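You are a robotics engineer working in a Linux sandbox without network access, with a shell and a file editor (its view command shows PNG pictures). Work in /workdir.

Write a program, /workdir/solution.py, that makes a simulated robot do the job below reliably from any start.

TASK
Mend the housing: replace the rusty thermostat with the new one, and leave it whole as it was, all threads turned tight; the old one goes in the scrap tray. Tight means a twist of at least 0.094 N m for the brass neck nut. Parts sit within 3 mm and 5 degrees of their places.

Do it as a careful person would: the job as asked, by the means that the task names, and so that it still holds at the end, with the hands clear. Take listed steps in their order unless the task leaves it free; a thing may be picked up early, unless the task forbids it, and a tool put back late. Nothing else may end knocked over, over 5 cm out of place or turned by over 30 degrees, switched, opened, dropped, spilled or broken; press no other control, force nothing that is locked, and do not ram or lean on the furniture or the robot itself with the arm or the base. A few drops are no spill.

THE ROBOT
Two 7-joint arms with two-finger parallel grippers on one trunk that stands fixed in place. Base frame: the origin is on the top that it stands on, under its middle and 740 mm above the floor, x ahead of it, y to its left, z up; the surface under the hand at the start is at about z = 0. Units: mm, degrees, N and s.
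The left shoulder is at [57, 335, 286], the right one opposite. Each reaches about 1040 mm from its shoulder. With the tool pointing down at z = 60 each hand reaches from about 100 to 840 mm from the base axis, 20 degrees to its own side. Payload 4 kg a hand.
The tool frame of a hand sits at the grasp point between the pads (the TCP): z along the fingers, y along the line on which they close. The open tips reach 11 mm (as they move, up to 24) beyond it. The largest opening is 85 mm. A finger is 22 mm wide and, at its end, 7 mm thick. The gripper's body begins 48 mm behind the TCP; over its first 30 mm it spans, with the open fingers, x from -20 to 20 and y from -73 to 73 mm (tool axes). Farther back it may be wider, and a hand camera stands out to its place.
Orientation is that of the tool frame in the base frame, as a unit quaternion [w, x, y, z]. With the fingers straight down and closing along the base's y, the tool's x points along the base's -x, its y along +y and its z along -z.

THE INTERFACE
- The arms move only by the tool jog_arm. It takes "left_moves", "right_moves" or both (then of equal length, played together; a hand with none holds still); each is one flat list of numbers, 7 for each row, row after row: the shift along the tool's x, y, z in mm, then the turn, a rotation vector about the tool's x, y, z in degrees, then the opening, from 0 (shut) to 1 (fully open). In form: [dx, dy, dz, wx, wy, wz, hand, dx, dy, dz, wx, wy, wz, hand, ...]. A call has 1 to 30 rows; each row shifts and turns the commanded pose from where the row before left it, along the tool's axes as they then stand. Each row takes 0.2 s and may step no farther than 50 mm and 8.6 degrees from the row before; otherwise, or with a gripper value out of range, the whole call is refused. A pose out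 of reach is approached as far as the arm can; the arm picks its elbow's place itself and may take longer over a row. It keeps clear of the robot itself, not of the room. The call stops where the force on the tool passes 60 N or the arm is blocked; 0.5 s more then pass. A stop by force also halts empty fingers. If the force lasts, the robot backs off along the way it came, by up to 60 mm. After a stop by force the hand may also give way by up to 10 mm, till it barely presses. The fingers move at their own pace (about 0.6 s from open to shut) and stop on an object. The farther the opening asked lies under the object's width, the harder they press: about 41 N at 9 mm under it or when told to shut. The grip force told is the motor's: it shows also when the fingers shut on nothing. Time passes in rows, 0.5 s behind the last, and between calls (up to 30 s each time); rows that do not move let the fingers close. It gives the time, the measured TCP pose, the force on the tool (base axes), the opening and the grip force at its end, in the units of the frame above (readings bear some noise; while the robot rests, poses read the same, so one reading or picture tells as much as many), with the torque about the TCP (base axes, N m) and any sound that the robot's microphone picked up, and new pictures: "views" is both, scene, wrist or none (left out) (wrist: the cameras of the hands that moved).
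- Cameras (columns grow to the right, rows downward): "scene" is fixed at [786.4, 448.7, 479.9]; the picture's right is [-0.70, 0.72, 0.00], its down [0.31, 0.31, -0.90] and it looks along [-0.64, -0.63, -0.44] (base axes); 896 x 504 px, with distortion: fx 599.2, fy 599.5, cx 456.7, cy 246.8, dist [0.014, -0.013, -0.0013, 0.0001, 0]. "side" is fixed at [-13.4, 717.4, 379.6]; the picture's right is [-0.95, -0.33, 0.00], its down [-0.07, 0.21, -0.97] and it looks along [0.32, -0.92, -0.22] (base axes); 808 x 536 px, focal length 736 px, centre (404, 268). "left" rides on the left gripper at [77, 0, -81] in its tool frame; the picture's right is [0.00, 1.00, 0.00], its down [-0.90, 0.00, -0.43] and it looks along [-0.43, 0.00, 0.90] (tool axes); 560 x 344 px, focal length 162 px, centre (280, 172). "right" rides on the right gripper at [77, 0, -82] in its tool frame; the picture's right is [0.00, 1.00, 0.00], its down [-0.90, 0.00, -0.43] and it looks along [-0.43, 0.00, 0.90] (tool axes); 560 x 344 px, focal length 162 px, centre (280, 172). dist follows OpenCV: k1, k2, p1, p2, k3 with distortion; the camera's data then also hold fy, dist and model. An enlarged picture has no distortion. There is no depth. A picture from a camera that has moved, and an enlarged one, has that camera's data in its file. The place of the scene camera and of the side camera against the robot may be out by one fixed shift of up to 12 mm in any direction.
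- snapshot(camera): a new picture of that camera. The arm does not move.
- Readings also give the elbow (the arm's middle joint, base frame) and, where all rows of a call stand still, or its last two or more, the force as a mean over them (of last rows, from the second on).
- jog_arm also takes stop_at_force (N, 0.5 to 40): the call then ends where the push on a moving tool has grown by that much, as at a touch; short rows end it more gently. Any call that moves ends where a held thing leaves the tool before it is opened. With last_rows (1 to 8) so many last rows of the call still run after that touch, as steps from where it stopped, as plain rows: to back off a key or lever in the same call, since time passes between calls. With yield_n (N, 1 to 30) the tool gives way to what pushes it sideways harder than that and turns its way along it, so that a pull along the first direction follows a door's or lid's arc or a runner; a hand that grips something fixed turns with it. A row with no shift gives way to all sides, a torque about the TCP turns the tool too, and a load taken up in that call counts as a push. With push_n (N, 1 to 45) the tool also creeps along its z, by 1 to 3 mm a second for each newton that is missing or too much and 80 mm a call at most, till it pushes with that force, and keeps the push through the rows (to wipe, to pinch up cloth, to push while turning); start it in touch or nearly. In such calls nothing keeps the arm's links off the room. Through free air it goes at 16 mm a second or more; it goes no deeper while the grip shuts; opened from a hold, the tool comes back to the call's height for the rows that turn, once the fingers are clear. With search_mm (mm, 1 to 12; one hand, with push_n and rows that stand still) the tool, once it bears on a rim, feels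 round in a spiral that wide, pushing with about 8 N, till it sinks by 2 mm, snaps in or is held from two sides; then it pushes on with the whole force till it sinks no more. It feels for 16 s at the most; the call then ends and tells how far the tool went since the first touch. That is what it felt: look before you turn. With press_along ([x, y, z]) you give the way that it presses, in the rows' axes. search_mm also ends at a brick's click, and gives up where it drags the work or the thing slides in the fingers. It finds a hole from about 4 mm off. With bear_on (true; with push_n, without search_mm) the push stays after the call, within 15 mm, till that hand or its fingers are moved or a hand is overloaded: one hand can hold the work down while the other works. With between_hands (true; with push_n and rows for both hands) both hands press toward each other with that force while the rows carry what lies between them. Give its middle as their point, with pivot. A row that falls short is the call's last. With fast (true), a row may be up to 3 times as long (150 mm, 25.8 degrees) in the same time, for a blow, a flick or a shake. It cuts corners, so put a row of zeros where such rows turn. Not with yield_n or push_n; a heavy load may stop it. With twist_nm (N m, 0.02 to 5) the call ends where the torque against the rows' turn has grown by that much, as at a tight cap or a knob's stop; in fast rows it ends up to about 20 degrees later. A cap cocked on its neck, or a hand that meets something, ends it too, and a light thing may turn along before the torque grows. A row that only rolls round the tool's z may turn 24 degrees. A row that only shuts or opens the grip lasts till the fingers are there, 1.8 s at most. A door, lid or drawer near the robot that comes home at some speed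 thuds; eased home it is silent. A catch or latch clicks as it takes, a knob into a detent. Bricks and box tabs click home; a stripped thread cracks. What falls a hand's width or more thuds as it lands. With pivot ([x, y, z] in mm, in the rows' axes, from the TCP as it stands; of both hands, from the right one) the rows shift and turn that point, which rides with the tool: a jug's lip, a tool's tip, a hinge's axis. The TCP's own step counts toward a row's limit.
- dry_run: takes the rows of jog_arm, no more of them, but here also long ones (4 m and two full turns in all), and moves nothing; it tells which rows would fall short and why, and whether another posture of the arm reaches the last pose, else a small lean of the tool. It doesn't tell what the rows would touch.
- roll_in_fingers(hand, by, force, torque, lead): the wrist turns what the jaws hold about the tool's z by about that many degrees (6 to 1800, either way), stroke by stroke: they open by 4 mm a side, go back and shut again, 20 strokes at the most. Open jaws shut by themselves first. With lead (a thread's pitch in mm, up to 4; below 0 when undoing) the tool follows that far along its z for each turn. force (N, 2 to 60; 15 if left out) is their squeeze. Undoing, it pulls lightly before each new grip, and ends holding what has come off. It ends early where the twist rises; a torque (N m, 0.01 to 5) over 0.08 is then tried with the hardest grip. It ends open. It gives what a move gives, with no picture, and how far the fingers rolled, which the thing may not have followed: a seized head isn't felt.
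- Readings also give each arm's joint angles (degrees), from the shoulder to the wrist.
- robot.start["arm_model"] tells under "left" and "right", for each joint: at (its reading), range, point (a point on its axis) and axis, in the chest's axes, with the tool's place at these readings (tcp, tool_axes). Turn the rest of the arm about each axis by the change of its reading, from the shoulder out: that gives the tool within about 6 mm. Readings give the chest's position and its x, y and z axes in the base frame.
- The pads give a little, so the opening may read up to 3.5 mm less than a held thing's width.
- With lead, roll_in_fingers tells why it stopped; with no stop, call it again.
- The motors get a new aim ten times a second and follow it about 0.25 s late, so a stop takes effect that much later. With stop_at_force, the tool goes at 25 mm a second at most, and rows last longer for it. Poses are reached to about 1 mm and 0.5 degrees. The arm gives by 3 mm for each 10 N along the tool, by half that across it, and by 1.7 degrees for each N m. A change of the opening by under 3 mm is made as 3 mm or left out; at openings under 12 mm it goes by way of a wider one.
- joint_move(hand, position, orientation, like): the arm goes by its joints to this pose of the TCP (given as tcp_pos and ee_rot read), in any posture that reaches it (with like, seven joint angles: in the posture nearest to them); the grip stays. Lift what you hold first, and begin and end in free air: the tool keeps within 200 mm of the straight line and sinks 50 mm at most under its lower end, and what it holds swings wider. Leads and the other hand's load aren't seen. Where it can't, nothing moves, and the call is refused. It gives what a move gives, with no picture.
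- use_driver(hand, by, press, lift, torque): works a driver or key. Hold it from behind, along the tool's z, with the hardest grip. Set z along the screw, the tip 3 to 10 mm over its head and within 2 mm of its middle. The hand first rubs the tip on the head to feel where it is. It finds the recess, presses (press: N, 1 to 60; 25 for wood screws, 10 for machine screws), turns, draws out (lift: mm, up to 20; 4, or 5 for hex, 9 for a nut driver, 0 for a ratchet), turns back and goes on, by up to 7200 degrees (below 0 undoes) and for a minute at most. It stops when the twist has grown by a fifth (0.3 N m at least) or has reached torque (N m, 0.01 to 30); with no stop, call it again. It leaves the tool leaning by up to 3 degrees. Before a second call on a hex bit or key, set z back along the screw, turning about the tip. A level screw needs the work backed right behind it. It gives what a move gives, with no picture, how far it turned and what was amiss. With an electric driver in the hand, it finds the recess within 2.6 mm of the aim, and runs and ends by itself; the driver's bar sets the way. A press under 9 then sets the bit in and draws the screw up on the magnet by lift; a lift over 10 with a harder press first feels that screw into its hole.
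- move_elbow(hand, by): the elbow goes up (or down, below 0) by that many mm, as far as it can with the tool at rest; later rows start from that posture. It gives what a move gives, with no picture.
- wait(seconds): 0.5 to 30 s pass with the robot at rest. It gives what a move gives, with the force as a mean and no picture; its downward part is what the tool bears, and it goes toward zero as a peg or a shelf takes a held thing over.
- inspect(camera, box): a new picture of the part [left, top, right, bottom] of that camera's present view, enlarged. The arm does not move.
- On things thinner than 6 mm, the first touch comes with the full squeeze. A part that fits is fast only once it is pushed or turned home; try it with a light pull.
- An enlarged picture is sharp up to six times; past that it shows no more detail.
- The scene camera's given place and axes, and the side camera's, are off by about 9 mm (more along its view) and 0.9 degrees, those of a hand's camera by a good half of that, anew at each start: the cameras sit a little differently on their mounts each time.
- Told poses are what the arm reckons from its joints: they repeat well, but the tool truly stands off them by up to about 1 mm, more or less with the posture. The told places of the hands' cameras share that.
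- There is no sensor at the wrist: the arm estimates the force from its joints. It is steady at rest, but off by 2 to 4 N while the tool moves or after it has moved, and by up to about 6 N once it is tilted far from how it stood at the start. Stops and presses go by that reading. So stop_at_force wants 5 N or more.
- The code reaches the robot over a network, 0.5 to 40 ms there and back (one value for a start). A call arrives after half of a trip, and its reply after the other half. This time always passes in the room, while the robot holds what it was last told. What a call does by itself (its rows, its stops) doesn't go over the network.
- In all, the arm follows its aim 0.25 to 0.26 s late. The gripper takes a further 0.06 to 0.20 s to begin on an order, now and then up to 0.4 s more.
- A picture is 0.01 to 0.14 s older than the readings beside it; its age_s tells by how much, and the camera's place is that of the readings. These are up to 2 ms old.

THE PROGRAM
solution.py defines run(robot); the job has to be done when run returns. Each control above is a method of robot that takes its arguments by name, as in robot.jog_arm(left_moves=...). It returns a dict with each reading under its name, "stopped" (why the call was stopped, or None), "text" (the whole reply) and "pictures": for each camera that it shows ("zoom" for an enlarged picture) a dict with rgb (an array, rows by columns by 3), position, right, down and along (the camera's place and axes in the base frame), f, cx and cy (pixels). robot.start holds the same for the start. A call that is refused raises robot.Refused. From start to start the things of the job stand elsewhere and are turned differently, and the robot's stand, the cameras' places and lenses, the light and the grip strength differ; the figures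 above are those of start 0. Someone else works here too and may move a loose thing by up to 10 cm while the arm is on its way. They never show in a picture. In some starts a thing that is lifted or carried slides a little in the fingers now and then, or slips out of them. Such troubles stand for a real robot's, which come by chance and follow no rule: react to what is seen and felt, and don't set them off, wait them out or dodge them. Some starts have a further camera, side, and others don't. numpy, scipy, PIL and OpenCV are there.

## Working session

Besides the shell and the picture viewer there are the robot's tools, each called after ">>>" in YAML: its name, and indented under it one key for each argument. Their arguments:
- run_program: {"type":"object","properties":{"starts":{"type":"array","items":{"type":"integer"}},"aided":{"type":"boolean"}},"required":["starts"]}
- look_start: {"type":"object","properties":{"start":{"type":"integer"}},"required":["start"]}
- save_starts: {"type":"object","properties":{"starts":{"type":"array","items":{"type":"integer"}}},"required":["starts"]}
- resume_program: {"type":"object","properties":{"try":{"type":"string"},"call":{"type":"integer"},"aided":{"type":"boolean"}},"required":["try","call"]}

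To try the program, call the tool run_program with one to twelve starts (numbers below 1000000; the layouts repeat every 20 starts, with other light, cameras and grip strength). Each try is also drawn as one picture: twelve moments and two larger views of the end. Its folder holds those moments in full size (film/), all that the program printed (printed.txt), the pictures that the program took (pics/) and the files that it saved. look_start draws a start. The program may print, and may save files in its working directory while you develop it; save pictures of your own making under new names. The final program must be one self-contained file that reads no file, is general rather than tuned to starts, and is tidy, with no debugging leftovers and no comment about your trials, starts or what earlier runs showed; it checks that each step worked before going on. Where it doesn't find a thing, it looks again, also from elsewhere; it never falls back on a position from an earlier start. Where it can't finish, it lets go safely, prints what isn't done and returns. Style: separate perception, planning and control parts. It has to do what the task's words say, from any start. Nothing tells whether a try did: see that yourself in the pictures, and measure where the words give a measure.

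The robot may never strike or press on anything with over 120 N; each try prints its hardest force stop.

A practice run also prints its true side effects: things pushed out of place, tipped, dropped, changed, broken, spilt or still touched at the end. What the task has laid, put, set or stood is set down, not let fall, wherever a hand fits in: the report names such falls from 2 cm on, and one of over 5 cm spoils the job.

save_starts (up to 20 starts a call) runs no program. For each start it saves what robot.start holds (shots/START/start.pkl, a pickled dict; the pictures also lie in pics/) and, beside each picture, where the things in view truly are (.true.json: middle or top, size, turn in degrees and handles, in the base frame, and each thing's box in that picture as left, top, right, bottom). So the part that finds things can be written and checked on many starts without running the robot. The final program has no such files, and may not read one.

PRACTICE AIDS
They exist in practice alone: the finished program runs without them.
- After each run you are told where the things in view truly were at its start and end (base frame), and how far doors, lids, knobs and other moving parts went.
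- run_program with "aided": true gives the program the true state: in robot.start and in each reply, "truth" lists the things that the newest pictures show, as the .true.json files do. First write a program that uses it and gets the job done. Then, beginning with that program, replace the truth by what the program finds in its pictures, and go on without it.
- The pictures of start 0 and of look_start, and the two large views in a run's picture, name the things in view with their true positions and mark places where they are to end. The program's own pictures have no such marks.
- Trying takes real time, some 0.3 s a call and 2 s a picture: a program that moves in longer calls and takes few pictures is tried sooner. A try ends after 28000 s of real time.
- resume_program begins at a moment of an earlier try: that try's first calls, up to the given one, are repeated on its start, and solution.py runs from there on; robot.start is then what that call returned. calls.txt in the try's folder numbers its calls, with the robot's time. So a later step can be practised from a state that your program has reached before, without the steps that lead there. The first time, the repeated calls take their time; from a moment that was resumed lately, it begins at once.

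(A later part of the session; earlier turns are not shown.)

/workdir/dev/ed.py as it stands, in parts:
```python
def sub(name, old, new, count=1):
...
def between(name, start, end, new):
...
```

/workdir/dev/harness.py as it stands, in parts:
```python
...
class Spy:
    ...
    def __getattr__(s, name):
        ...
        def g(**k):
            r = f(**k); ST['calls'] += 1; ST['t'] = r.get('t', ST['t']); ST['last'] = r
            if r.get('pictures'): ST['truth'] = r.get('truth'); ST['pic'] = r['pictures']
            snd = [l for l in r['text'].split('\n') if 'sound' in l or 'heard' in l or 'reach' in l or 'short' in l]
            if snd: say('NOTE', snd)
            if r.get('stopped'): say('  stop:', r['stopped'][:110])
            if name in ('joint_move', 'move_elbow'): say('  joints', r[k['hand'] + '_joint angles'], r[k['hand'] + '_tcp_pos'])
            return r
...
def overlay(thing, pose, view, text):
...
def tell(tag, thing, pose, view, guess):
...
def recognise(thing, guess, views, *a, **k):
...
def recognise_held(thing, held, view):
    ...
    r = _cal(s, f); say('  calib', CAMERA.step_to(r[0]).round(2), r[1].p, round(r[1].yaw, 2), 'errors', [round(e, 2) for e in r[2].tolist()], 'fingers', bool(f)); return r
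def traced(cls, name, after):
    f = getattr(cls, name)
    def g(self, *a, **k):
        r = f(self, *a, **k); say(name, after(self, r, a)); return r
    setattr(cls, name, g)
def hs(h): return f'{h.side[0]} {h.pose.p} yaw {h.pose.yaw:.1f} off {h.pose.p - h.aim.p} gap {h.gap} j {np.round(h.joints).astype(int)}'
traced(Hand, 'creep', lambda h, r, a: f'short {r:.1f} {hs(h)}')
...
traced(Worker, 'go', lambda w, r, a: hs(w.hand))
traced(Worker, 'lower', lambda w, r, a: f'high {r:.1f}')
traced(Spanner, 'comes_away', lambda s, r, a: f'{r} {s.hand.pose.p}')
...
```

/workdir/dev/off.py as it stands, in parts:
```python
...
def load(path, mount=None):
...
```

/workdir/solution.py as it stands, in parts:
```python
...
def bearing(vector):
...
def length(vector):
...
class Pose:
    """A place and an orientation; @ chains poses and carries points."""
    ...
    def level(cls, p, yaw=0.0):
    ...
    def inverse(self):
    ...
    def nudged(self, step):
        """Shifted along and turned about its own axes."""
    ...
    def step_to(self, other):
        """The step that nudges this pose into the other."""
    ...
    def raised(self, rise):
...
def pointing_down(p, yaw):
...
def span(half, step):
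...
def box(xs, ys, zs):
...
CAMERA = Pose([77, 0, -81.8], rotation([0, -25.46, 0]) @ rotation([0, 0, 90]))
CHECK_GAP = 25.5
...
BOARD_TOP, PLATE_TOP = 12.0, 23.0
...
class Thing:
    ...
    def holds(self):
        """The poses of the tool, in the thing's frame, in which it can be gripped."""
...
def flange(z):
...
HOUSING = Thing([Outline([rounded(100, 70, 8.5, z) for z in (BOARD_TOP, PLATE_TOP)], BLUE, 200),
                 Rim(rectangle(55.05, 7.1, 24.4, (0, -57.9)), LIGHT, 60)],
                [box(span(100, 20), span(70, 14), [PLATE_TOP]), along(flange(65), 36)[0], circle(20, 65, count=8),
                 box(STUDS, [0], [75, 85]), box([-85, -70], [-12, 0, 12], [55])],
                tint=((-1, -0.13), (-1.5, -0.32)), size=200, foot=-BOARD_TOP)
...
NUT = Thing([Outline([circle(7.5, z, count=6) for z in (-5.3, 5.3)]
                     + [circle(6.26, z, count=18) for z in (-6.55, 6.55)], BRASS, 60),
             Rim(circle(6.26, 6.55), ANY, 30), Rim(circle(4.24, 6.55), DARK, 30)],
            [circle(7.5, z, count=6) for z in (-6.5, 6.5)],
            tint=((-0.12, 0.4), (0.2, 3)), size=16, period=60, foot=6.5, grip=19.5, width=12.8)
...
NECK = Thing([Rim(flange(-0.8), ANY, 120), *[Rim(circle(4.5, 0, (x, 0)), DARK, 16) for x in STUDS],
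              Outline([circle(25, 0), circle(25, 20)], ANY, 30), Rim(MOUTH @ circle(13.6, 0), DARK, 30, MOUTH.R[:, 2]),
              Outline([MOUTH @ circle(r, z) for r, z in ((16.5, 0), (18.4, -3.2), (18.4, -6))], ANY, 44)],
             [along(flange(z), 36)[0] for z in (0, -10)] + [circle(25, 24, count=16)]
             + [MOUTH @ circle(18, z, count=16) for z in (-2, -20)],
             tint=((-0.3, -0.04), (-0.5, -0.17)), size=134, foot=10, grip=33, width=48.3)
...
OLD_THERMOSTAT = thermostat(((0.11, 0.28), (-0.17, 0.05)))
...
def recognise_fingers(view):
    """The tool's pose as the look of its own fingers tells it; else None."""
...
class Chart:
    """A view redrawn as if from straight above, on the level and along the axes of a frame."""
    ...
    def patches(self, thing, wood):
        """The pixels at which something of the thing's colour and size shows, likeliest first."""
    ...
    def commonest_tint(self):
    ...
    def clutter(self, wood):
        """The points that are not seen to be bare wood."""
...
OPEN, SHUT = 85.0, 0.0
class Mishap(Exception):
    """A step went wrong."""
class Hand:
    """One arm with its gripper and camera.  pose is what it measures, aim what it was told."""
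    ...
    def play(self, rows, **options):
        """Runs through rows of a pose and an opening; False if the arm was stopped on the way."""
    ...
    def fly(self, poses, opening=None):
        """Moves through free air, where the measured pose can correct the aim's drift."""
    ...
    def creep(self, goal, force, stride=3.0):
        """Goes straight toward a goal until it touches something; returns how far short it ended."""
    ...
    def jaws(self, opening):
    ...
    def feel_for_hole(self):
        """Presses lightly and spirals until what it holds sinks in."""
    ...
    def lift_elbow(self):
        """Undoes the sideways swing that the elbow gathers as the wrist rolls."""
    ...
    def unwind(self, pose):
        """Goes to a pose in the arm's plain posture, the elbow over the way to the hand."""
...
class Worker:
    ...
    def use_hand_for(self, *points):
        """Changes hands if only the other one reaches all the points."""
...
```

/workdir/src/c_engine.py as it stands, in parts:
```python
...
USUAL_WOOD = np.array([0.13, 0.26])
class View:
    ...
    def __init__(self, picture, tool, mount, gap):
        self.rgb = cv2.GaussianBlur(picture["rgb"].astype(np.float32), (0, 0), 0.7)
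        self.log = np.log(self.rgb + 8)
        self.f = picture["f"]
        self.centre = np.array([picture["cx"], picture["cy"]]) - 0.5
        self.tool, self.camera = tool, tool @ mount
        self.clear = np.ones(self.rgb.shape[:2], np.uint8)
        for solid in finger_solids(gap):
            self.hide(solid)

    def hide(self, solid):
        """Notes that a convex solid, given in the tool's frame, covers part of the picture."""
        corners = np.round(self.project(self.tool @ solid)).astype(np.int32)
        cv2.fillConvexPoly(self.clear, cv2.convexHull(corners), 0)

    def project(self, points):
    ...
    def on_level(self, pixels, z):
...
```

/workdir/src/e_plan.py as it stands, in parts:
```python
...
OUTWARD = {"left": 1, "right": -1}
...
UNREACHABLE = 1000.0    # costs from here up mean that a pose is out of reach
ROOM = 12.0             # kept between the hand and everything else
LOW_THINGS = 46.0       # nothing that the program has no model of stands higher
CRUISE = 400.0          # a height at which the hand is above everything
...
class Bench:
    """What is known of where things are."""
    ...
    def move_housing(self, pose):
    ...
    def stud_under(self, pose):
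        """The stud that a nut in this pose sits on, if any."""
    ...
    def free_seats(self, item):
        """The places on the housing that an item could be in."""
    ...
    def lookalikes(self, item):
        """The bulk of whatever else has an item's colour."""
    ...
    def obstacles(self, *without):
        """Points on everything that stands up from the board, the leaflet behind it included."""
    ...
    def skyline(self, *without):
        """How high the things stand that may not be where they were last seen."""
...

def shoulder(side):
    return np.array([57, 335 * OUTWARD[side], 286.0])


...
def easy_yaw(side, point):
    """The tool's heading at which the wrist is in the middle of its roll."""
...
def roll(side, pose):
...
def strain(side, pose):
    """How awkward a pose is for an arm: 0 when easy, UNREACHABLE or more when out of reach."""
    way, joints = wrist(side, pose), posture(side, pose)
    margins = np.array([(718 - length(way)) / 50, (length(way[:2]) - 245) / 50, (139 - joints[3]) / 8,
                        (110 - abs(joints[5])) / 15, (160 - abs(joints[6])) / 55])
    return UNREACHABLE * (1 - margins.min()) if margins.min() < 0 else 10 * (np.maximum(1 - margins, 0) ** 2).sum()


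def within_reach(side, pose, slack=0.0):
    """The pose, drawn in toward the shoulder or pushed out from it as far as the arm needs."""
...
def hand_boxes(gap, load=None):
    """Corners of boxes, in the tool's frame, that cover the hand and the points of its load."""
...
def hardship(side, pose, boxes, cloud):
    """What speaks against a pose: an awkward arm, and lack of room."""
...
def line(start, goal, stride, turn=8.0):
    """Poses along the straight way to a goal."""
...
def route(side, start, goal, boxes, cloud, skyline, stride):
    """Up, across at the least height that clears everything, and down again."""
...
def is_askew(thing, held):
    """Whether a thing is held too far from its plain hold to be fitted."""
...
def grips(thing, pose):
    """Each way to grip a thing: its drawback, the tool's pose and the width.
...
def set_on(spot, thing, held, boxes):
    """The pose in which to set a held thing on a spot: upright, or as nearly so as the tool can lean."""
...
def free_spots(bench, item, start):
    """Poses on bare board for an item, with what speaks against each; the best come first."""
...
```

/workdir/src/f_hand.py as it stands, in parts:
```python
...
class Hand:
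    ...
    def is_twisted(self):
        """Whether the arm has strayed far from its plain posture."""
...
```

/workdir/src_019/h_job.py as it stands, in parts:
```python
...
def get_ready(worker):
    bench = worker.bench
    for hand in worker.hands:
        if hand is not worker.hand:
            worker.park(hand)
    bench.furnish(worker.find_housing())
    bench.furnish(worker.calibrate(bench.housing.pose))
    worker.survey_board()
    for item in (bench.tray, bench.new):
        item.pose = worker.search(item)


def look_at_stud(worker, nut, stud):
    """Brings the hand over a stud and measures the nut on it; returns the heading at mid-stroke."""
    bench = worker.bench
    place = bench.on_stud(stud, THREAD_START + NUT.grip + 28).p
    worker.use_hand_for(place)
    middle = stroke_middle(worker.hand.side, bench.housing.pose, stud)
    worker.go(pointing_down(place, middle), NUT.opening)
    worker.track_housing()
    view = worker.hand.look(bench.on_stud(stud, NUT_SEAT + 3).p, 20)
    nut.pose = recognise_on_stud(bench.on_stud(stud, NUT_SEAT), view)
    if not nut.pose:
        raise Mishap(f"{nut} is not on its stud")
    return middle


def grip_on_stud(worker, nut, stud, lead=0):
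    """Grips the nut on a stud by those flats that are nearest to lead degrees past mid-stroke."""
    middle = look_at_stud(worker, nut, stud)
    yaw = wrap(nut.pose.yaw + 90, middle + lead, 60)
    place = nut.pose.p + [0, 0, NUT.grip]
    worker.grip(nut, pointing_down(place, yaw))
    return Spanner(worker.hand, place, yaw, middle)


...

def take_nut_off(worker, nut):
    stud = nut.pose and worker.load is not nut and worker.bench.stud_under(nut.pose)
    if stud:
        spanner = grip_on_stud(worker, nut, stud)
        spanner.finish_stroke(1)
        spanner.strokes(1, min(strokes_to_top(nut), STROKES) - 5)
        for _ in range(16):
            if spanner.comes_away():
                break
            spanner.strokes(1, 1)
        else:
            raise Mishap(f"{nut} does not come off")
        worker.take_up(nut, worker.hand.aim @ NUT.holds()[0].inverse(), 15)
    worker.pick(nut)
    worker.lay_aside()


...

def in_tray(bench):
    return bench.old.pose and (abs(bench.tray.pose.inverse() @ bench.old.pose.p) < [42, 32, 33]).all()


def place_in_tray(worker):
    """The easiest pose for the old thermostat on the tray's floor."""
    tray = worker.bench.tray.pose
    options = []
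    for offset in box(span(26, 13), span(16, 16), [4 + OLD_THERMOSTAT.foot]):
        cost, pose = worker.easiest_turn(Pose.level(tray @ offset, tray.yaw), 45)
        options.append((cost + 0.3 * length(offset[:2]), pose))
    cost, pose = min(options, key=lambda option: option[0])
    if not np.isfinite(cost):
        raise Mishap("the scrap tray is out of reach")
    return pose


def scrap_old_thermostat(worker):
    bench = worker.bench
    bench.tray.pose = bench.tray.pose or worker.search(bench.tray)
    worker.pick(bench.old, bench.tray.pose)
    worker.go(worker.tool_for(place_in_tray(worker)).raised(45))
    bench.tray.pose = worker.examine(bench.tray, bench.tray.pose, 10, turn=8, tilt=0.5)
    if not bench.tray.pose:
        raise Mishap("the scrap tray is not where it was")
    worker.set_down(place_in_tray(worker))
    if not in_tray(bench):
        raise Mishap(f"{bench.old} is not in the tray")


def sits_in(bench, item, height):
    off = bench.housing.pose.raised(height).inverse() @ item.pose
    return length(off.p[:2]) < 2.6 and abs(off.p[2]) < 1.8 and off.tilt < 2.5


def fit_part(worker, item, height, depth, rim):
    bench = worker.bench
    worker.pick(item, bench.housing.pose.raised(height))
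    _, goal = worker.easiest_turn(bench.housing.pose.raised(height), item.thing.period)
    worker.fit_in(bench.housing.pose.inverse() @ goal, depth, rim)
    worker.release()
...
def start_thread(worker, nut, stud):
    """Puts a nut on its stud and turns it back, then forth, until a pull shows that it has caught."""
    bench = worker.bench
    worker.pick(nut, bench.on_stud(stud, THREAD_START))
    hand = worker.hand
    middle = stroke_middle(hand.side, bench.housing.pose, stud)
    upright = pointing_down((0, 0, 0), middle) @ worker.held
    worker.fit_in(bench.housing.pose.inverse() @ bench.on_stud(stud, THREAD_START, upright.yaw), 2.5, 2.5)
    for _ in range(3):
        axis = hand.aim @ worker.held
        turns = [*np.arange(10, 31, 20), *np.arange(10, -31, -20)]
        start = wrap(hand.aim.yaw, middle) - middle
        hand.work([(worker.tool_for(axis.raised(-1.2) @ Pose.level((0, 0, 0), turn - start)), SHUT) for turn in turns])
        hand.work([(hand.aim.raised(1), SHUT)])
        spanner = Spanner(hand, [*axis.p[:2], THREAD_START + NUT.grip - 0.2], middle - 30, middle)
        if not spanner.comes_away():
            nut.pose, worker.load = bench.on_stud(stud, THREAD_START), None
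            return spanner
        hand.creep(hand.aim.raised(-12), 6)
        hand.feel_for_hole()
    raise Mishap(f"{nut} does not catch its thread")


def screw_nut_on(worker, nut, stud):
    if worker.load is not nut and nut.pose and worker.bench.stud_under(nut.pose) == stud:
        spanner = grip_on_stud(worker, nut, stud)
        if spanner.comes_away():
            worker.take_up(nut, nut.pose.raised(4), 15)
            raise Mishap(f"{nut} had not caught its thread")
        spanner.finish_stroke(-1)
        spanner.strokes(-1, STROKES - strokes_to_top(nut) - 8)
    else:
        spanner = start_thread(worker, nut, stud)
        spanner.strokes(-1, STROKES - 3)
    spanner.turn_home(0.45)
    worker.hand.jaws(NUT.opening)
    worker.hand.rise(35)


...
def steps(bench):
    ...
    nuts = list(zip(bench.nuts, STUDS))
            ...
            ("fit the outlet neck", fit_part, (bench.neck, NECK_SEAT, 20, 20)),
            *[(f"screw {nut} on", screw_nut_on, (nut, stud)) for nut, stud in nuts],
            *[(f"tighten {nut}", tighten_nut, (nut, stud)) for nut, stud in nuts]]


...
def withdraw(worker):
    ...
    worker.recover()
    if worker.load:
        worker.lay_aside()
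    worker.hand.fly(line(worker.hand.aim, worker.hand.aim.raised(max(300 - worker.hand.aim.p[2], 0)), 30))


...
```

```bash
cd /workdir; sed -i 's|(139 - joints\[3\]) / 8|(143 - joints[3]) / 10|' src/e_plan.py; cat > src/g_worker.py <<'EOF'


class Worker:
    """Looks and handles with one hand at a time, and keeps the bench's record up to date."""

    def __init__(self, robot):
        self.hands = [Hand(robot, side) for side in OUTWARD]
        self.hand, self.bench = self.hands[0], Bench()
        self.load = None    # the item in the fingers
        self.held = None    # its pose in the tool's frame
        self.width = None   # the gap between the fingers when they took it

    # ---- getting about

    def boxes(self, opening=SHUT):
        if self.load:
            return hand_boxes(self.width, self.held @ self.load.thing.bulk)
        return hand_boxes(opening)

    def way_to(self, goal, opening=SHUT):
        hand, bench = self.hand, self.bench
        return route(hand.side, hand.aim, goal, self.boxes(max(opening, hand.gap)), bench.obstacles(self.load),
                     bench.skyline(self.load), 24 if self.load else 44)

    def go(self, goal, opening=None):
        opening = self.hand.opening if opening is None or self.load else opening
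        self.hand.fly(self.way_to(goal, opening), opening)
        self.hand.lift_elbow()

    def effort(self, tool, boxes, cloud, hand=None):
        """What speaks against taking a hand to a pose."""
        side = (hand or self.hand).side
        rolling = 0.02 * abs(roll(side, tool) - roll(side, self.hand.aim))
        return hardship(side, tool, boxes, cloud) + (rolling if side == self.hand.side else 50)

    def climb(self, hand):
        way = line(hand.aim, hand.aim.raised(CRUISE + 20 - hand.aim.p[2]), 30)
        hand.fly([within_reach(hand.side, pose) if pose.p[2] > 160 else pose for pose in way])

    def park(self, hand):
        place = np.array([260, 550 * OUTWARD[hand.side], CRUISE + 20])
        self.climb(hand)
        hand.unwind(pointing_down(place, easy_yaw(hand.side, place)))

    def use(self, hand):
        if hand is not self.hand:
            self.park(self.hand)
            self.hand = hand
        if hand.mount is CAMERA:
            self.calibrate(self.bench.housing.pose)

    # ---- looking

    def look(self, point=None, radius=0.0):
        """A view, with what the load and the housing's flange cover in it marked as hidden."""
        view, housing = self.hand.look(point, radius), self.bench.housing.pose
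        if self.load:
            view.hide(view.tool @ self.held @ self.load.thing.bulk)
        if housing and point is not None and point[2] < 50:
            view.hide(housing @ np.vstack([flange(55), flange(65)]))
        return view

    def find_housing(self):
        """The housing's rough pose, from high above the table."""
        hand = self.hand
        self.climb(hand)
        for x, y in ((330, 40), (470, -20), (420, 220), (330, -150), (560, 100)):
            station = np.array([x, y, CRUISE])
            hand.unwind(pointing_down(station, easy_yaw(hand.side, station) - 125 * OUTWARD[hand.side]))
            hand.jaws(CHECK_GAP)
            view = hand.look()
            for pixel in Chart(view, Pose([450, 0, PLATE_TOP]), 400, 550).patches(HOUSING, USUAL_WOOD)[:4]:
                guess = Pose(view.on_level(pixel, PLATE_TOP) - [0, 0, PLATE_TOP])
                pose = recognise(HOUSING, guess, [hand.look(guess.p, 170)], 65, rise=6, tilt=0.7, sure=0.72)
                if pose:
                    return Pose.level([*pose.p[:2], 0], pose.yaw)
        raise Mishap("the housing is not to be seen")

    def calibrate(self, housing):
        """Finds how the camera sits on the hand, from the housing and the fingers; returns the housing's pose."""
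        hand, sightings = self.hand, []
        stations = [(0, 70, 300, -110)] + [(0, 0, 195, turn) for turn in range(-120, 121, 60)] + [(-60, 40, 270, 30)]
        for x, y, z, turn in stations:
            place = housing @ [x, y, z]
            tool = pointing_down(place, easy_yaw(hand.side, place) + turn * OUTWARD[hand.side])
            self.go(within_reach(hand.side, tool, 20), CHECK_GAP)
            view = hand.look(housing @ [0, 0, PLATE_TOP], 120)
            pose = recognise(HOUSING, housing, [view], 25, turn=4, rise=10, tilt=1, sure=0.6)
            if pose:
                sightings.append((view, pose))
        while len(sightings) >= 4:
            mount, housing, errors = calibrate(sightings)
            if errors.max() < 0.9:
                hand.mount = mount
                view = hand.look(hand.pose @ [11, 0, 5], 22)
                fingers = recognise_fingers(view)
                if fingers:
                    hand.mount, housing, _ = calibrate(sightings, (view, fingers))
                return housing
            del sightings[errors.argmax()]
        raise Mishap("the views of the housing do not agree")

    def stations(self):
        """Takes the hand to one place after another from which it overlooks the board."""
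        board, side = self.bench.board, self.hand.side
        for x, y, z in ((0, 20, 340), (-190, 0, 280), (190, 0, 280), (0, -120, 300), (0, 60, 300)):
            turns = (90, 270, 0, 180) if y < 50 else (270, 0, 180, 90)
            tools = [within_reach(side, pointing_down(board @ [x, y, z], board.yaw + turn), 30) for turn in turns]
            self.go(next(tool for tool in tools if abs(roll(side, tool)) < 150), 14)
            yield self.look()

    def survey_board(self):
        """Notes the board's colour, and where it is bare."""
        chart = Chart(next(self.stations()), self.bench.board.raised(BOARD_TOP), 300, 150)
        self.bench.wood = chart.commonest_tint()
        self.bench.clutter = chart.clutter(self.bench.wood)

    def examine(self, item, guess, loose, **options):
        view = self.look(guess.p, 0.55 * item.thing.size + loose + 8)
        return recognise(item.thing, guess, [view], loose, **options)

    def look_round(self, thing, ground):
        """Two close views of a place, if possible from the side that faces away from the housing."""
        side, cloud, views = self.hand.side, self.bench.obstacles(), []
        outward = bearing(self.bench.housing.pose.p - ground)
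        for way in (1, -1):
            options = []
            for turn, rise in itertools.product((45, 80, 10, 120), range(0, 121, 20)):
                place = ground + [0, 0, 60 + 0.6 * thing.size + rise]
                tool = within_reach(side, pointing_down(place, outward + way * turn), 15)
                options.append((self.effort(tool, hand_boxes(OPEN), cloud) + (abs(turn - 45) + rise) / 5, tool))
            self.go(cheapest(options)[1], OPEN)
            views.append(self.look(ground + [0, 0, thing.size / 4], 0.85 * thing.size + 14))
        return views

    def leads(self, item, view):
        """Points on the ground over which a view shows something of an item's colour and size."""
        bench, thing = self.bench, item.thing
        for bulk in bench.lookalikes(item):
            view.hide(bulk)
        chart = Chart(view, bench.board @ Pose([0, -65, BOARD_TOP + thing.foot]), 440, 225)
        return [bench.ground(view, pixel, thing.foot) for pixel in chart.patches(thing, bench.wood)[:4]]

    def search(self, item):
        """Looks for an item from where the hand is, and then from elsewhere; closely, if it isn't upright."""
        thing, seen = item.thing, []
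        loose, seats = thing.size / 4 + 6, self.bench.free_seats(item)
        for count, view in enumerate(itertools.chain([self.look()], self.stations())):
            leads = self.leads(item, view)
            for guess in seats + [Pose(ground).raised(thing.foot) for ground in leads]:
                pose = self.examine(item, guess, loose, rise=4)
                if pose:
                    return pose
            leads = leads[:count + 1] + [seat.p - [0, 0, thing.foot] for seat in seats[:1] if count]
            for ground in leads if thing.lies and not self.load else []:
                if all(length(ground - other) > loose / 2 for other in seen):
                    seen.append(ground)
                    pose = recognise_fallen(thing, ground, self.look_round(thing, ground), 0.8 * loose)
                    if pose:
                        return pose
        raise Mishap(f"{item} is not to be seen")

    def find(self, item):
        item.pose = item.pose or self.search(item)

    def track_housing(self):
        """Measures the housing from where the hand is; what is on it moves with it."""
        bench = self.bench
        known = bench.housing.pose
        guess = Pose.level([*known.p[:2], 0], known.yaw)
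        view = self.look(guess @ [0, 0, PLATE_TOP], 120)
        pose = recognise(HOUSING, guess, [view], 5, turn=2, rise=0.7, tilt=0.15)
        bench.move_housing(pose or self.search(bench.housing))
        if not pose:
            raise Mishap("the housing had to be found again")

    # ---- taking things up

    def choose_grip(self, item, goal, hands):
        """The easiest grip on an item, with a mind to its goal: its drawback, tool pose, width and hand."""
        thing, cloud, options = item.thing, self.bench.obstacles(item), []
        for hand, (drawback, tool, width) in itertools.product(hands, grips(thing, item.pose)):
            effort = self.effort(tool, hand_boxes(width + thing.spare), cloud, hand)
            onward = min(strain(hand.side, goal @ Pose.turn([0, 0, turn]) @ item.pose.inverse() @ tool)
                         for turn in range(0, 360, thing.period)) if goal and not drawback else 0
            if effort < UNREACHABLE:
                options.append((drawback + effort + onward / 50, drawback, tool, width, hand))
        if not options:
            raise Mishap(f"{item} is out of reach")
        return cheapest(options)[1:]

    def hover(self, item, tool, opening):
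        """Goes to where the fingers point at their grip from just above the item."""
        rise = max(max(item.bulk[:, 2].max(), LOW_THINGS) + ROOM + 26 - tool.p[2], 30)
        self.go(tool.nudged([0, 0, rise / tool.R[2, 2], 0, 0, 0]), opening)

    def locate(self, item, goal):
        """Brings the open hand over an item and measures it; returns the tool's pose and the width for its grip."""
        thing = item.thing
        for _ in range(4):
            self.find(item)
            drawback, tool, width, hand = self.choose_grip(item, goal, self.hands)
            self.use(hand)
            if drawback:
                ground = np.r_[item.bulk.mean(0)[:2], item.bulk[:, 2].min()]
                item.pose = recognise(thing, item.pose, self.look_round(thing, ground), 8, turn=15)
                if item.pose:
                    _, tool, width, _ = self.choose_grip(item, goal, [hand])
                    self.hover(item, tool, width + thing.spare)
                    return tool, width
                continue
            self.hover(item, tool, thing.opening)
            item.pose = self.examine(item, item.pose, 12)
            if item.pose:
                seen = min((item.pose @ hold for hold in thing.holds()), key=lambda pose: length(tool.step_to(pose)))
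                if length(tool.step_to(seen)) < 6:
                    return seen, width
        raise Mishap(f"{item} does not stay in view")

    def grip(self, item, tool, width):
        """Comes down along the tool's axis with a light touch, and shuts the fingers on an item."""
        hand = self.hand
        back = (tool.inverse() @ hand.aim.p)[2]
        hand.fly(line(hand.aim, tool.nudged([0, 0, back, 0, 0, 0]), 20))
        if hand.creep(tool, 7, stride=5) > 2:
            raise Mishap(f"the hand met something on its way to {item}")
        hand.jaws(SHUT)
        if abs(hand.gap - width) > (1.3 if width == item.thing.width else 2.5):
            raise Mishap(f"the fingers did not close well on {item}")

    def take_up(self, item, pose, height):
        """Lifts the item that the fingers have closed on."""
        hand = self.hand
        self.load, self.held, self.width = item, hand.aim.inverse() @ pose, hand.gap
        if hand.creep(hand.aim.raised(height), 20, stride=5) > height / 2 and self.still_holds():
            hand.jaws(self.width + item.thing.spare)
            self.load = None
            raise Mishap(f"{item} does not come free")
        self.check_hold()

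    def pick(self, item, goal=None):
        """Gets an item into its plain hold; one that can't be taken so is first set upright on the board."""
        for _ in range(8):
            if self.load is not item:
                self.grip(item, *self.locate(item, goal))
                self.take_up(item, item.pose, 30)
            if not is_askew(item.thing, self.held):
                return
            self.lay_aside()
        raise Mishap(f"{item} does not stay upright")

    def still_holds(self):
        if self.load and self.hand.gap < self.width - 3:
            self.load.pose, self.load = None, None
        return self.load is not None

    def check_hold(self):
        """Makes sure that the load is in the fingers, and measures how it sits there."""
        item = self.load
        if not self.still_holds():
            raise Mishap(f"{item} has left the fingers")
        view = self.hand.look(self.hand.pose @ self.held.p, 0.5 * item.thing.size + 10)
        held = recognise_held(item.thing, self.held, view)
        if held:
            self.held = held
        elif not is_askew(item.thing, self.held):
            raise Mishap(f"it is not clear how {item} sits in the fingers")

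    # ---- putting things down

    def tool_for(self, pose):
        return pose @ self.held.inverse()

    def easiest(self, goals, cloud):
        """The cost and pose of the easiest among some poses for the load."""
        boxes = self.boxes()
        return cheapest([(self.effort(self.tool_for(goal), boxes, cloud), goal) for goal in goals])

    def easiest_turn(self, goal, step):
        turned = [goal @ Pose.turn([0, 0, turn]) for turn in range(0, 360, step)]
        return self.easiest(turned, self.bench.obstacles(self.load, self.bench.housing))

    def lower(self, goal):
        """Lowers the load from above its goal until it bears; returns how far above the goal that was."""
        hand, tool = self.hand, self.tool_for(goal)
        hand.fly(line(hand.aim, tool.raised(hand.aim.p[2] - tool.p[2]), 10))
        high = hand.creep(tool.raised(-14), 6) - 14
        item = self.load
        if not self.still_holds():
            raise Mishap(f"{item} has left the fingers")
        return high

    def release(self):
        """Lets go, rises, and looks where the item has come to rest."""
        hand, item = self.hand, self.load
        item.pose = hand.pose @ self.held
        hand.jaws(self.width + item.thing.spare)
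        self.load = None
        hand.rise(35)
        item.pose = self.examine(item, item.pose, 6, turn=15)
        self.find(item)

    def set_down(self, goal):
        self.go(self.tool_for(goal).raised(25))
        self.check_hold()
        if not -13 < self.lower(goal) < (11 if is_askew(self.load.thing, self.held) else 6):
            self.bench.clutter = np.vstack([self.bench.clutter, goal.p])
            raise Mishap(f"{self.load} did not touch down where it should")
        self.release()

    def lay_aside(self):
        """Sets the load down on a bare part of the board."""
        bench, thing, side = self.bench, self.load.thing, self.hand.side
        cloud, step = bench.obstacles(self.load), thing.period
        if is_askew(thing, self.held):
            cloud, step = np.vstack([cloud, bench.clutter[::7] + [0, 0, 26]]), 360 if thing is NECK else 45
        best = (UNREACHABLE, None)
        for cost, spot in free_spots(bench, self.load, self.hand.aim.p):
            if cost > best[0]:
                break
            effort, goal = self.easiest([set_on(spot @ Pose.turn([0, 0, turn]), thing, self.held, self.boxes())
                                         for turn in range(0, 360, step)], cloud)
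            if cost + effort < best[0] and all(strain(side, within_reach(side, pose, 12)) < UNREACHABLE
                                               for pose in self.way_to(self.tool_for(goal).raised(25))[1:]):
                best = (cost + effort, goal)
        if not best[1]:
            raise Mishap(f"there is no room for {self.load}")
        self.set_down(best[1])

    def fit_in(self, seat, depth, rim):
        """Lowers the load into a seat, given in the housing's frame, and keeps hold of it.

        It is clear of the housing at depth above the seat, and would bear on a rim at rim above it.
        """
        hand, bench = self.hand, self.bench
        self.go(self.tool_for(bench.housing.pose @ seat).raised(depth + ROOM))
        self.track_housing()
        self.check_hold()
        if is_askew(self.load.thing, self.held):
            raise Mishap(f"{self.load} has slid in the fingers")
        goal = bench.housing.pose @ seat
        high = self.lower(goal)
        if high > rim / 2:
            before = self.held
            self.check_hold()
            high += (hand.pose @ self.held.p - hand.pose @ before.p)[2]
        if rim / 2 < high < depth + 3:
            hand.feel_for_hole()
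            high = (hand.pose @ self.held.p - goal.p)[2]
        if not -4 < high < max(rim / 2, 2):
            raise Mishap(f"{self.load} does not go into its place")

    def recover(self):
        """Gets clear after a mishap: with the load, if it is still held."""
        hand = self.hand
        if not self.still_holds() and hand.opening == SHUT:
            hand.play([(hand.aim, min(hand.gap + 12, OPEN))])
        if hand.aim.p[2] < 200:
            hand.creep(within_reach(hand.side, hand.aim.raised(25 if self.load else 60)), 25, stride=5)
            hand.aim = hand.pose
        if hand.is_twisted():
            self.park(hand)
EOF
python - <<'EOF'
import sys; sys.path.insert(0,'dev')
from ed import *
sub('src/c_engine.py','''            self.hide(solid)

    def hide(self, solid):
        """Notes that a convex solid, given in the tool's frame, covers part of the picture."""
        corners = np.round(self.project(self.tool @ solid)).astype(np.int32)
''','''            self.hide(tool @ solid)

    def hide(self, solid):
        """Notes that a convex solid covers part of the picture."""
        corners = np.round(self.project(solid)).astype(np.int32)
''')
sub('src/e_plan.py','def shoulder(side):','''def cheapest(options):
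    return min(options, key=lambda option: option[0])


def shoulder(side):''')
J='src/h_job.py'
sub(J,'''    worker.use_hand_for(place)
''','''    worker.use(min(worker.hands, key=lambda hand: (hand is not worker.hand) + strain(
        hand.side, pointing_down(place, easy_yaw(hand.side, place))) // UNREACHABLE * 2))
''')
sub(J,"worker.grip(nut, pointing_down(place, yaw))","worker.grip(nut, pointing_down(place, yaw), NUT.width)")
sub(J,'''    stud = nut.pose and worker.load is not nut and worker.bench.stud_under(nut.pose)
    if stud:
''','''    stud = stud_of(worker, nut)
    if stud:
''')
sub(J,'def take_nut_off(','''def stud_of(worker, nut):
    """The stud that a nut sits on; None if it is held or lies elsewhere."""
    if worker.load is nut:
        return None
    worker.find(nut)
    return worker.bench.stud_under(nut.pose)


def take_nut_off(''')
sub(J,"    if worker.load is not nut and nut.pose and worker.bench.stud_under(nut.pose) == stud:","    if stud_of(worker, nut) == stud:")
sub(J,"    worker.survey_board()\n    worker.pick(worker.bench.neck)","    if not worker.load:\n        worker.survey_board()\n    worker.pick(worker.bench.neck)")
sub(J,"        item.pose = worker.search(item)\n","        worker.find(item)\n")
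between(J,"def in_tray(bench):","def sits_in(",'''def in_tray(bench):
    return (abs(bench.tray.pose.inverse() @ bench.old.pose.p) < [50, 40, 33]).all()


def place_in_tray(worker):
    """The easiest pose for the old thermostat on the tray's floor."""
    tray = worker.bench.tray.pose
    options = []
    for offset in box(span(26, 13), span(16, 16), [4 + OLD_THERMOSTAT.foot]):
        cost, pose = worker.easiest_turn(Pose.level(tray @ offset, tray.yaw), 45)
        options.append((cost + 0.3 * length(offset[:2]), pose))
    cost, pose = cheapest(options)
    if cost > UNREACHABLE:
        raise Mishap("the scrap tray is out of reach")
    return pose


def track_tray(worker):
    """Measures the tray from where the hand is, or else looks for it; returns whether it was in its place."""
    tray = worker.bench.tray
    pose = tray.pose = worker.examine(tray, tray.pose, 10, turn=8, tilt=0.5)
    worker.find(tray)
    return pose is not None


def scrap_old_thermostat(worker):
    bench = worker.bench
    worker.find(bench.tray)
    worker.pick(bench.old, bench.tray.pose.raised(4 + OLD_THERMOSTAT.foot))
    worker.go(worker.tool_for(place_in_tray(worker)).raised(45))
    if not track_tray(worker):
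        raise Mishap("the scrap tray is not where it was")
    worker.set_down(place_in_tray(worker))
    track_tray(worker)
    if not in_tray(bench):
        raise Mishap(f"{bench.old} is not in the tray")


def check_scrap(worker):
    """Makes sure that the old thermostat is still in the tray."""
    bench = worker.bench
    if not worker.load:
        next(worker.stations())
        for item in (bench.tray, bench.old):
            item.pose = item.pose and worker.examine(item, item.pose, 10, turn=15)
            worker.find(item)
    if worker.load or not in_tray(bench):
        scrap_old_thermostat(worker)


''')
sub(J,"        nut.pose, worker.load = bench","        nut.pose, worker.load = bench")
sub(J,'''for nut, stud in nuts]]''','''for nut, stud in nuts],
            ("see that the rusty thermostat is in the scrap tray", check_scrap, ())]''')
sub(J,"    worker.hand.fly(line(worker.hand.aim, worker.hand.aim.raised(max(300 - worker.hand.aim.p[2], 0)), 30))","    worker.climb(worker.hand)")
sub(J,"tries=6","tries=8")
sub('dev/harness.py',"def traced(",'''_fallen = recognise_fallen
def recognise_fallen(thing, ground, views, loose):
    p = _fallen(thing, ground, views, loose); tell('fallen', thing, p, views[0], Pose(ground)); overlay(thing, p or ST['best'], views[1], ''); return p
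def traced(''')
sub('dev/harness.py',"traced(Worker, 'lower'","traced(Worker, 'choose_grip', lambda w, r, a: f'{r[3].side} drawback {r[0]:.0f} {r[1].p} yaw {r[1].yaw:.0f} lean {180 - r[1].tilt:.0f} width {r[2]}')\ntraced(Worker, 'leads', lambda w, r, a: np.round(r).astype(int).tolist())\ntraced(Worker, 'lower'")
sub('dev/harness.py',"yaw {h.pose.yaw:.1f} off","yaw {h.pose.yaw:.1f} lean {180 - h.pose.tilt:.0f} off")
sub('dev/harness.py',"if snd: say","if snd and name != 'move_elbow': say")
EOF
python dev/build.py harness; grep -n "isfinite\|use_hand_for\|look_past_load\|reaches(" src/*.py; python -m pyflakes solution.py 2>&1 | head
```

```text
1732 lines
python3.13: No module named pyflakes
```

```bash
cd /workdir && wc -l src/* && ls dev && cat dev/build.py && cat dev/harness.py
```

```text
  101 src/a_geometry.py
  184 src/b_things.py
  191 src/c_engine.py
   98 src/d_find.py
  289 src/e_plan.py
  171 src/f_hand.py
  362 src/g_worker.py
  238 src/h_job.py
 1634 total
build.py
c1.py
c2.py
c3.py
common.py
dd.py
drops.py
e1.py
e10.py
e11.py
e12.py
e13.py
e14.py
e15.py
e16.py
e2.py
e3.py
e4.py
e5.py
e6.py
e7.py
e8.py
e9.py
ed.py
eng.py
eng2.py
fallen_poses.pkl
gauge.py
harness.py
lefts.png
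lg.sh
lib.py
lib2.py
m.png
m2.png
mont.py
mounts.pkl
off.py
rights.png
scenes.png
t1.py
t10.py
t11.py
t12.py
t13.py
t14.py
t15.py
t16.py
t17.py
t2.py
t3.py
t4.py
t5.py
t6.py
t7.py
t8.py
t9.py
import glob, sys
src = '\n\n'.join(open(f).read().strip('\n') + '\n' for f in sorted(glob.glob('/workdir/src/[a-z]_*.py')))
for extra in sys.argv[1:]: src += '\n\n' + open(f'/workdir/dev/{extra}.py').read()
compile(src, 'solution.py', 'exec'); open('/workdir/solution.py', 'w').write(src); print(len(src.split('\n')), 'lines')
# ---- dev harness
import pickle, traceback
np.set_printoptions(precision=1, suppress=True, linewidth=220)
LOG = open('log.txt', 'w', buffering=1); ST = dict(t=0, n=0, calls=0, truth=None, q=0)
def say(*a): print(f"[{ST['t']:.0f}s c{ST['calls']}]", *a, file=LOG)
_print = print
def print(*a, **k):
    if 'file' not in k: _print(f"[{ST['t']:.0f}s c{ST['calls']} v{ST['n']}]", *a); _print('!!', *a, file=LOG)
    else: _print(*a, **k)
class Spy:
    def __init__(s, r): s.r = r; s.start = r.start; s.Refused = r.Refused
    def __getattr__(s, name):
        f = getattr(s.r, name)
        def g(**k):
            r = f(**k); ST['calls'] += 1; ST['t'] = r.get('t', ST['t']); ST['last'] = r
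            if r.get('pictures'): ST['truth'] = r.get('truth'); ST['pic'] = r['pictures']
            snd = [l for l in r['text'].split('\n') if 'sound' in l or 'heard' in l or 'reach' in l or 'short' in l]
            if snd and name != 'move_elbow': say('NOTE', snd)
            if r.get('stopped'): say('  stop:', r['stopped'][:110])
            if name in ('joint_move', 'move_elbow'): say('  joints', r[k['hand'] + '_joint angles'], r[k['hand'] + '_tcp_pos'])
            return r
        return g
_look = Hand.look
def look(self, point=None, radius=0.):
    v = _look(self, point, radius); ST['n'] += 1; v.n = ST['n']; v.truth = ST['truth']
    pic = list(ST['pic'].values())[0]; v.raw = pic['rgb']
    pickle.dump(dict(jpg=cv2.imencode('.png', pic['rgb'])[1], f=pic['f'], cx=pic['cx'], cy=pic['cy'], tcp=self.pose.p, R=self.pose.R, gap=self.gap, mount=(self.mount.p, self.mount.R), truth=v.truth), open(f'v{v.n:03d}.pkl', 'wb'))
    return v
Hand.look = look
NAMES = {id(HOUSING): 'water housing', id(TRAY): 'scrap tray', id(NUT): 'brass neck nut', id(NECK): 'outlet neck', id(NEW_THERMOSTAT): 'new thermostat', id(OLD_THERMOSTAT): 'rusty thermostat', id(FINGERS): 'fingers'}
CENTRE = {'water housing': [0, 0, 48.5], 'scrap tray': [0, 0, 14], 'outlet neck': [0, .5, 31.5]}
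def overlay(thing, pose, view, text):
    im = view.raw[..., ::-1].copy(); t = Trace(thing, pose, view); near = max(.35, 1 / t.scale); f, w = t.seek(near)
    for u, vis, a, b in zip(t.pixels, t.visible, f, w):
        if np.abs(u).max() < 1e4 and vis: cv2.circle(im, tuple(np.round(u * 16).astype(int)), 16, (0, 255, 0) if b > .5 and abs(a) < near * t.scale else (0, 0, 255), -1, cv2.LINE_AA, 4)
    cv2.putText(im, text, (5, 40), 0, 0.55, (0, 255, 255), 1, cv2.LINE_AA); cv2.imwrite(f'o{view.n:03d}.jpg', im)
def tell(tag, thing, pose, view, guess):
    name = NAMES[id(thing)]; p = pose or ST['best']; q = support(thing, p, [view]); err = ''
    c = p @ CENTRE.get(name, [0, 0, 0]); T = [t for t in view.truth or [] if t['name'] == name and 'centre' in t]
    if T:
        t = min(T, key=lambda t: length(c - t['centre'])); err = f"err {c - t['centre']} {wrap(p.yaw - t['yaw'], 0, thing.period):.1f} truetilt {t['tilt']}"
    say(f'  v{view.n} {tag} {name} {"ok" if pose else "NONE"} q{q:.2f} {p.p} yaw {p.yaw:.1f} tilt {p.tilt:.1f} d{p.p - guess.p} {err}')
    overlay(thing, p, view, f'{name} q{q:.2f} {"" if pose else "NONE"}')
_match = match
def match(thing, guesses, shifts, grain, views, *a, **k):
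    r = _match(thing, guesses, shifts, grain, views, *a, **k); ST['best'] = r[0]
    if thing is FINGERS: say(f'  v{views[0].n} fingers q{r[1]:.2f}', views[0].tool.step_to(r[0])); overlay(thing, r[0], views[0], '')
    return r
_rec, _held, _stud, _cal = recognise, recognise_held, recognise_on_stud, calibrate
def recognise(thing, guess, views, *a, **k):
    p = _rec(thing, guess, views, *a, **k); tell('see', thing, p, views[0], guess); return p
def recognise_held(thing, held, view):
    h = _held(thing, held, view); tell('held', thing, h and view.tool @ h, view, view.tool @ held); say('     held step', h and held.step_to(h), h and h.p); return h
def recognise_on_stud(seat, view):
    p = _stud(seat, view); tell('stud', NUT, p, view, seat); return p
def calibrate(s, f=None):
    r = _cal(s, f); say('  calib', CAMERA.step_to(r[0]).round(2), r[1].p, round(r[1].yaw, 2), 'errors', [round(e, 2) for e in r[2].tolist()], 'fingers', bool(f)); return r
_fallen = recognise_fallen
def recognise_fallen(thing, ground, views, loose):
    p = _fallen(thing, ground, views, loose); tell('fallen', thing, p, views[0], Pose(ground)); overlay(thing, p or ST['best'], views[1], ''); return p
def traced(cls, name, after):
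    f = getattr(cls, name)
    def g(self, *a, **k):
        r = f(self, *a, **k); say(name, after(self, r, a)); return r
    setattr(cls, name, g)
def hs(h): return f'{h.side[0]} {h.pose.p} yaw {h.pose.yaw:.1f} lean {180 - h.pose.tilt:.0f} off {h.pose.p - h.aim.p} gap {h.gap} j {np.round(h.joints).astype(int)}'
traced(Hand, 'creep', lambda h, r, a: f'short {r:.1f} {hs(h)}')
traced(Hand, 'feel_for_hole', lambda h, r, a: hs(h))
traced(Hand, 'jaws', lambda h, r, a: f"{a[0]:.0f} gap {h.gap} force {ST['last'][h.side + '_finger_force']}")
traced(Spanner, 'holding_twist', lambda h, r, a: f'{r:.2f}')
traced(Worker, 'go', lambda w, r, a: hs(w.hand))
traced(Worker, 'choose_grip', lambda w, r, a: f'{r[3].side} drawback {r[0]:.0f} {r[1].p} yaw {r[1].yaw:.0f} lean {180 - r[1].tilt:.0f} width {r[2]}')
traced(Worker, 'leads', lambda w, r, a: np.round(r).astype(int).tolist())
traced(Worker, 'lower', lambda w, r, a: f'high {r:.1f}')
traced(Spanner, 'comes_away', lambda s, r, a: f'{r} {s.hand.pose.p}')
traced(Spanner, 'strokes', lambda s, r, a: f'{a} {hs(s.hand)}')
traced(Spanner, 'turn_home', lambda s, r, a: f'{hs(s.hand)} at {s.yaw - s.middle:.0f} z {s.place[2]:.2f}')
_persist = persist
def persist(worker, name, *a, **k):
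    say('=====', name); return _persist(worker, name, *a, **k)
_run = run
def run(robot):
    try: _run(Spy(robot))
    except Exception: print(traceback.format_exc())
    print('end')
```

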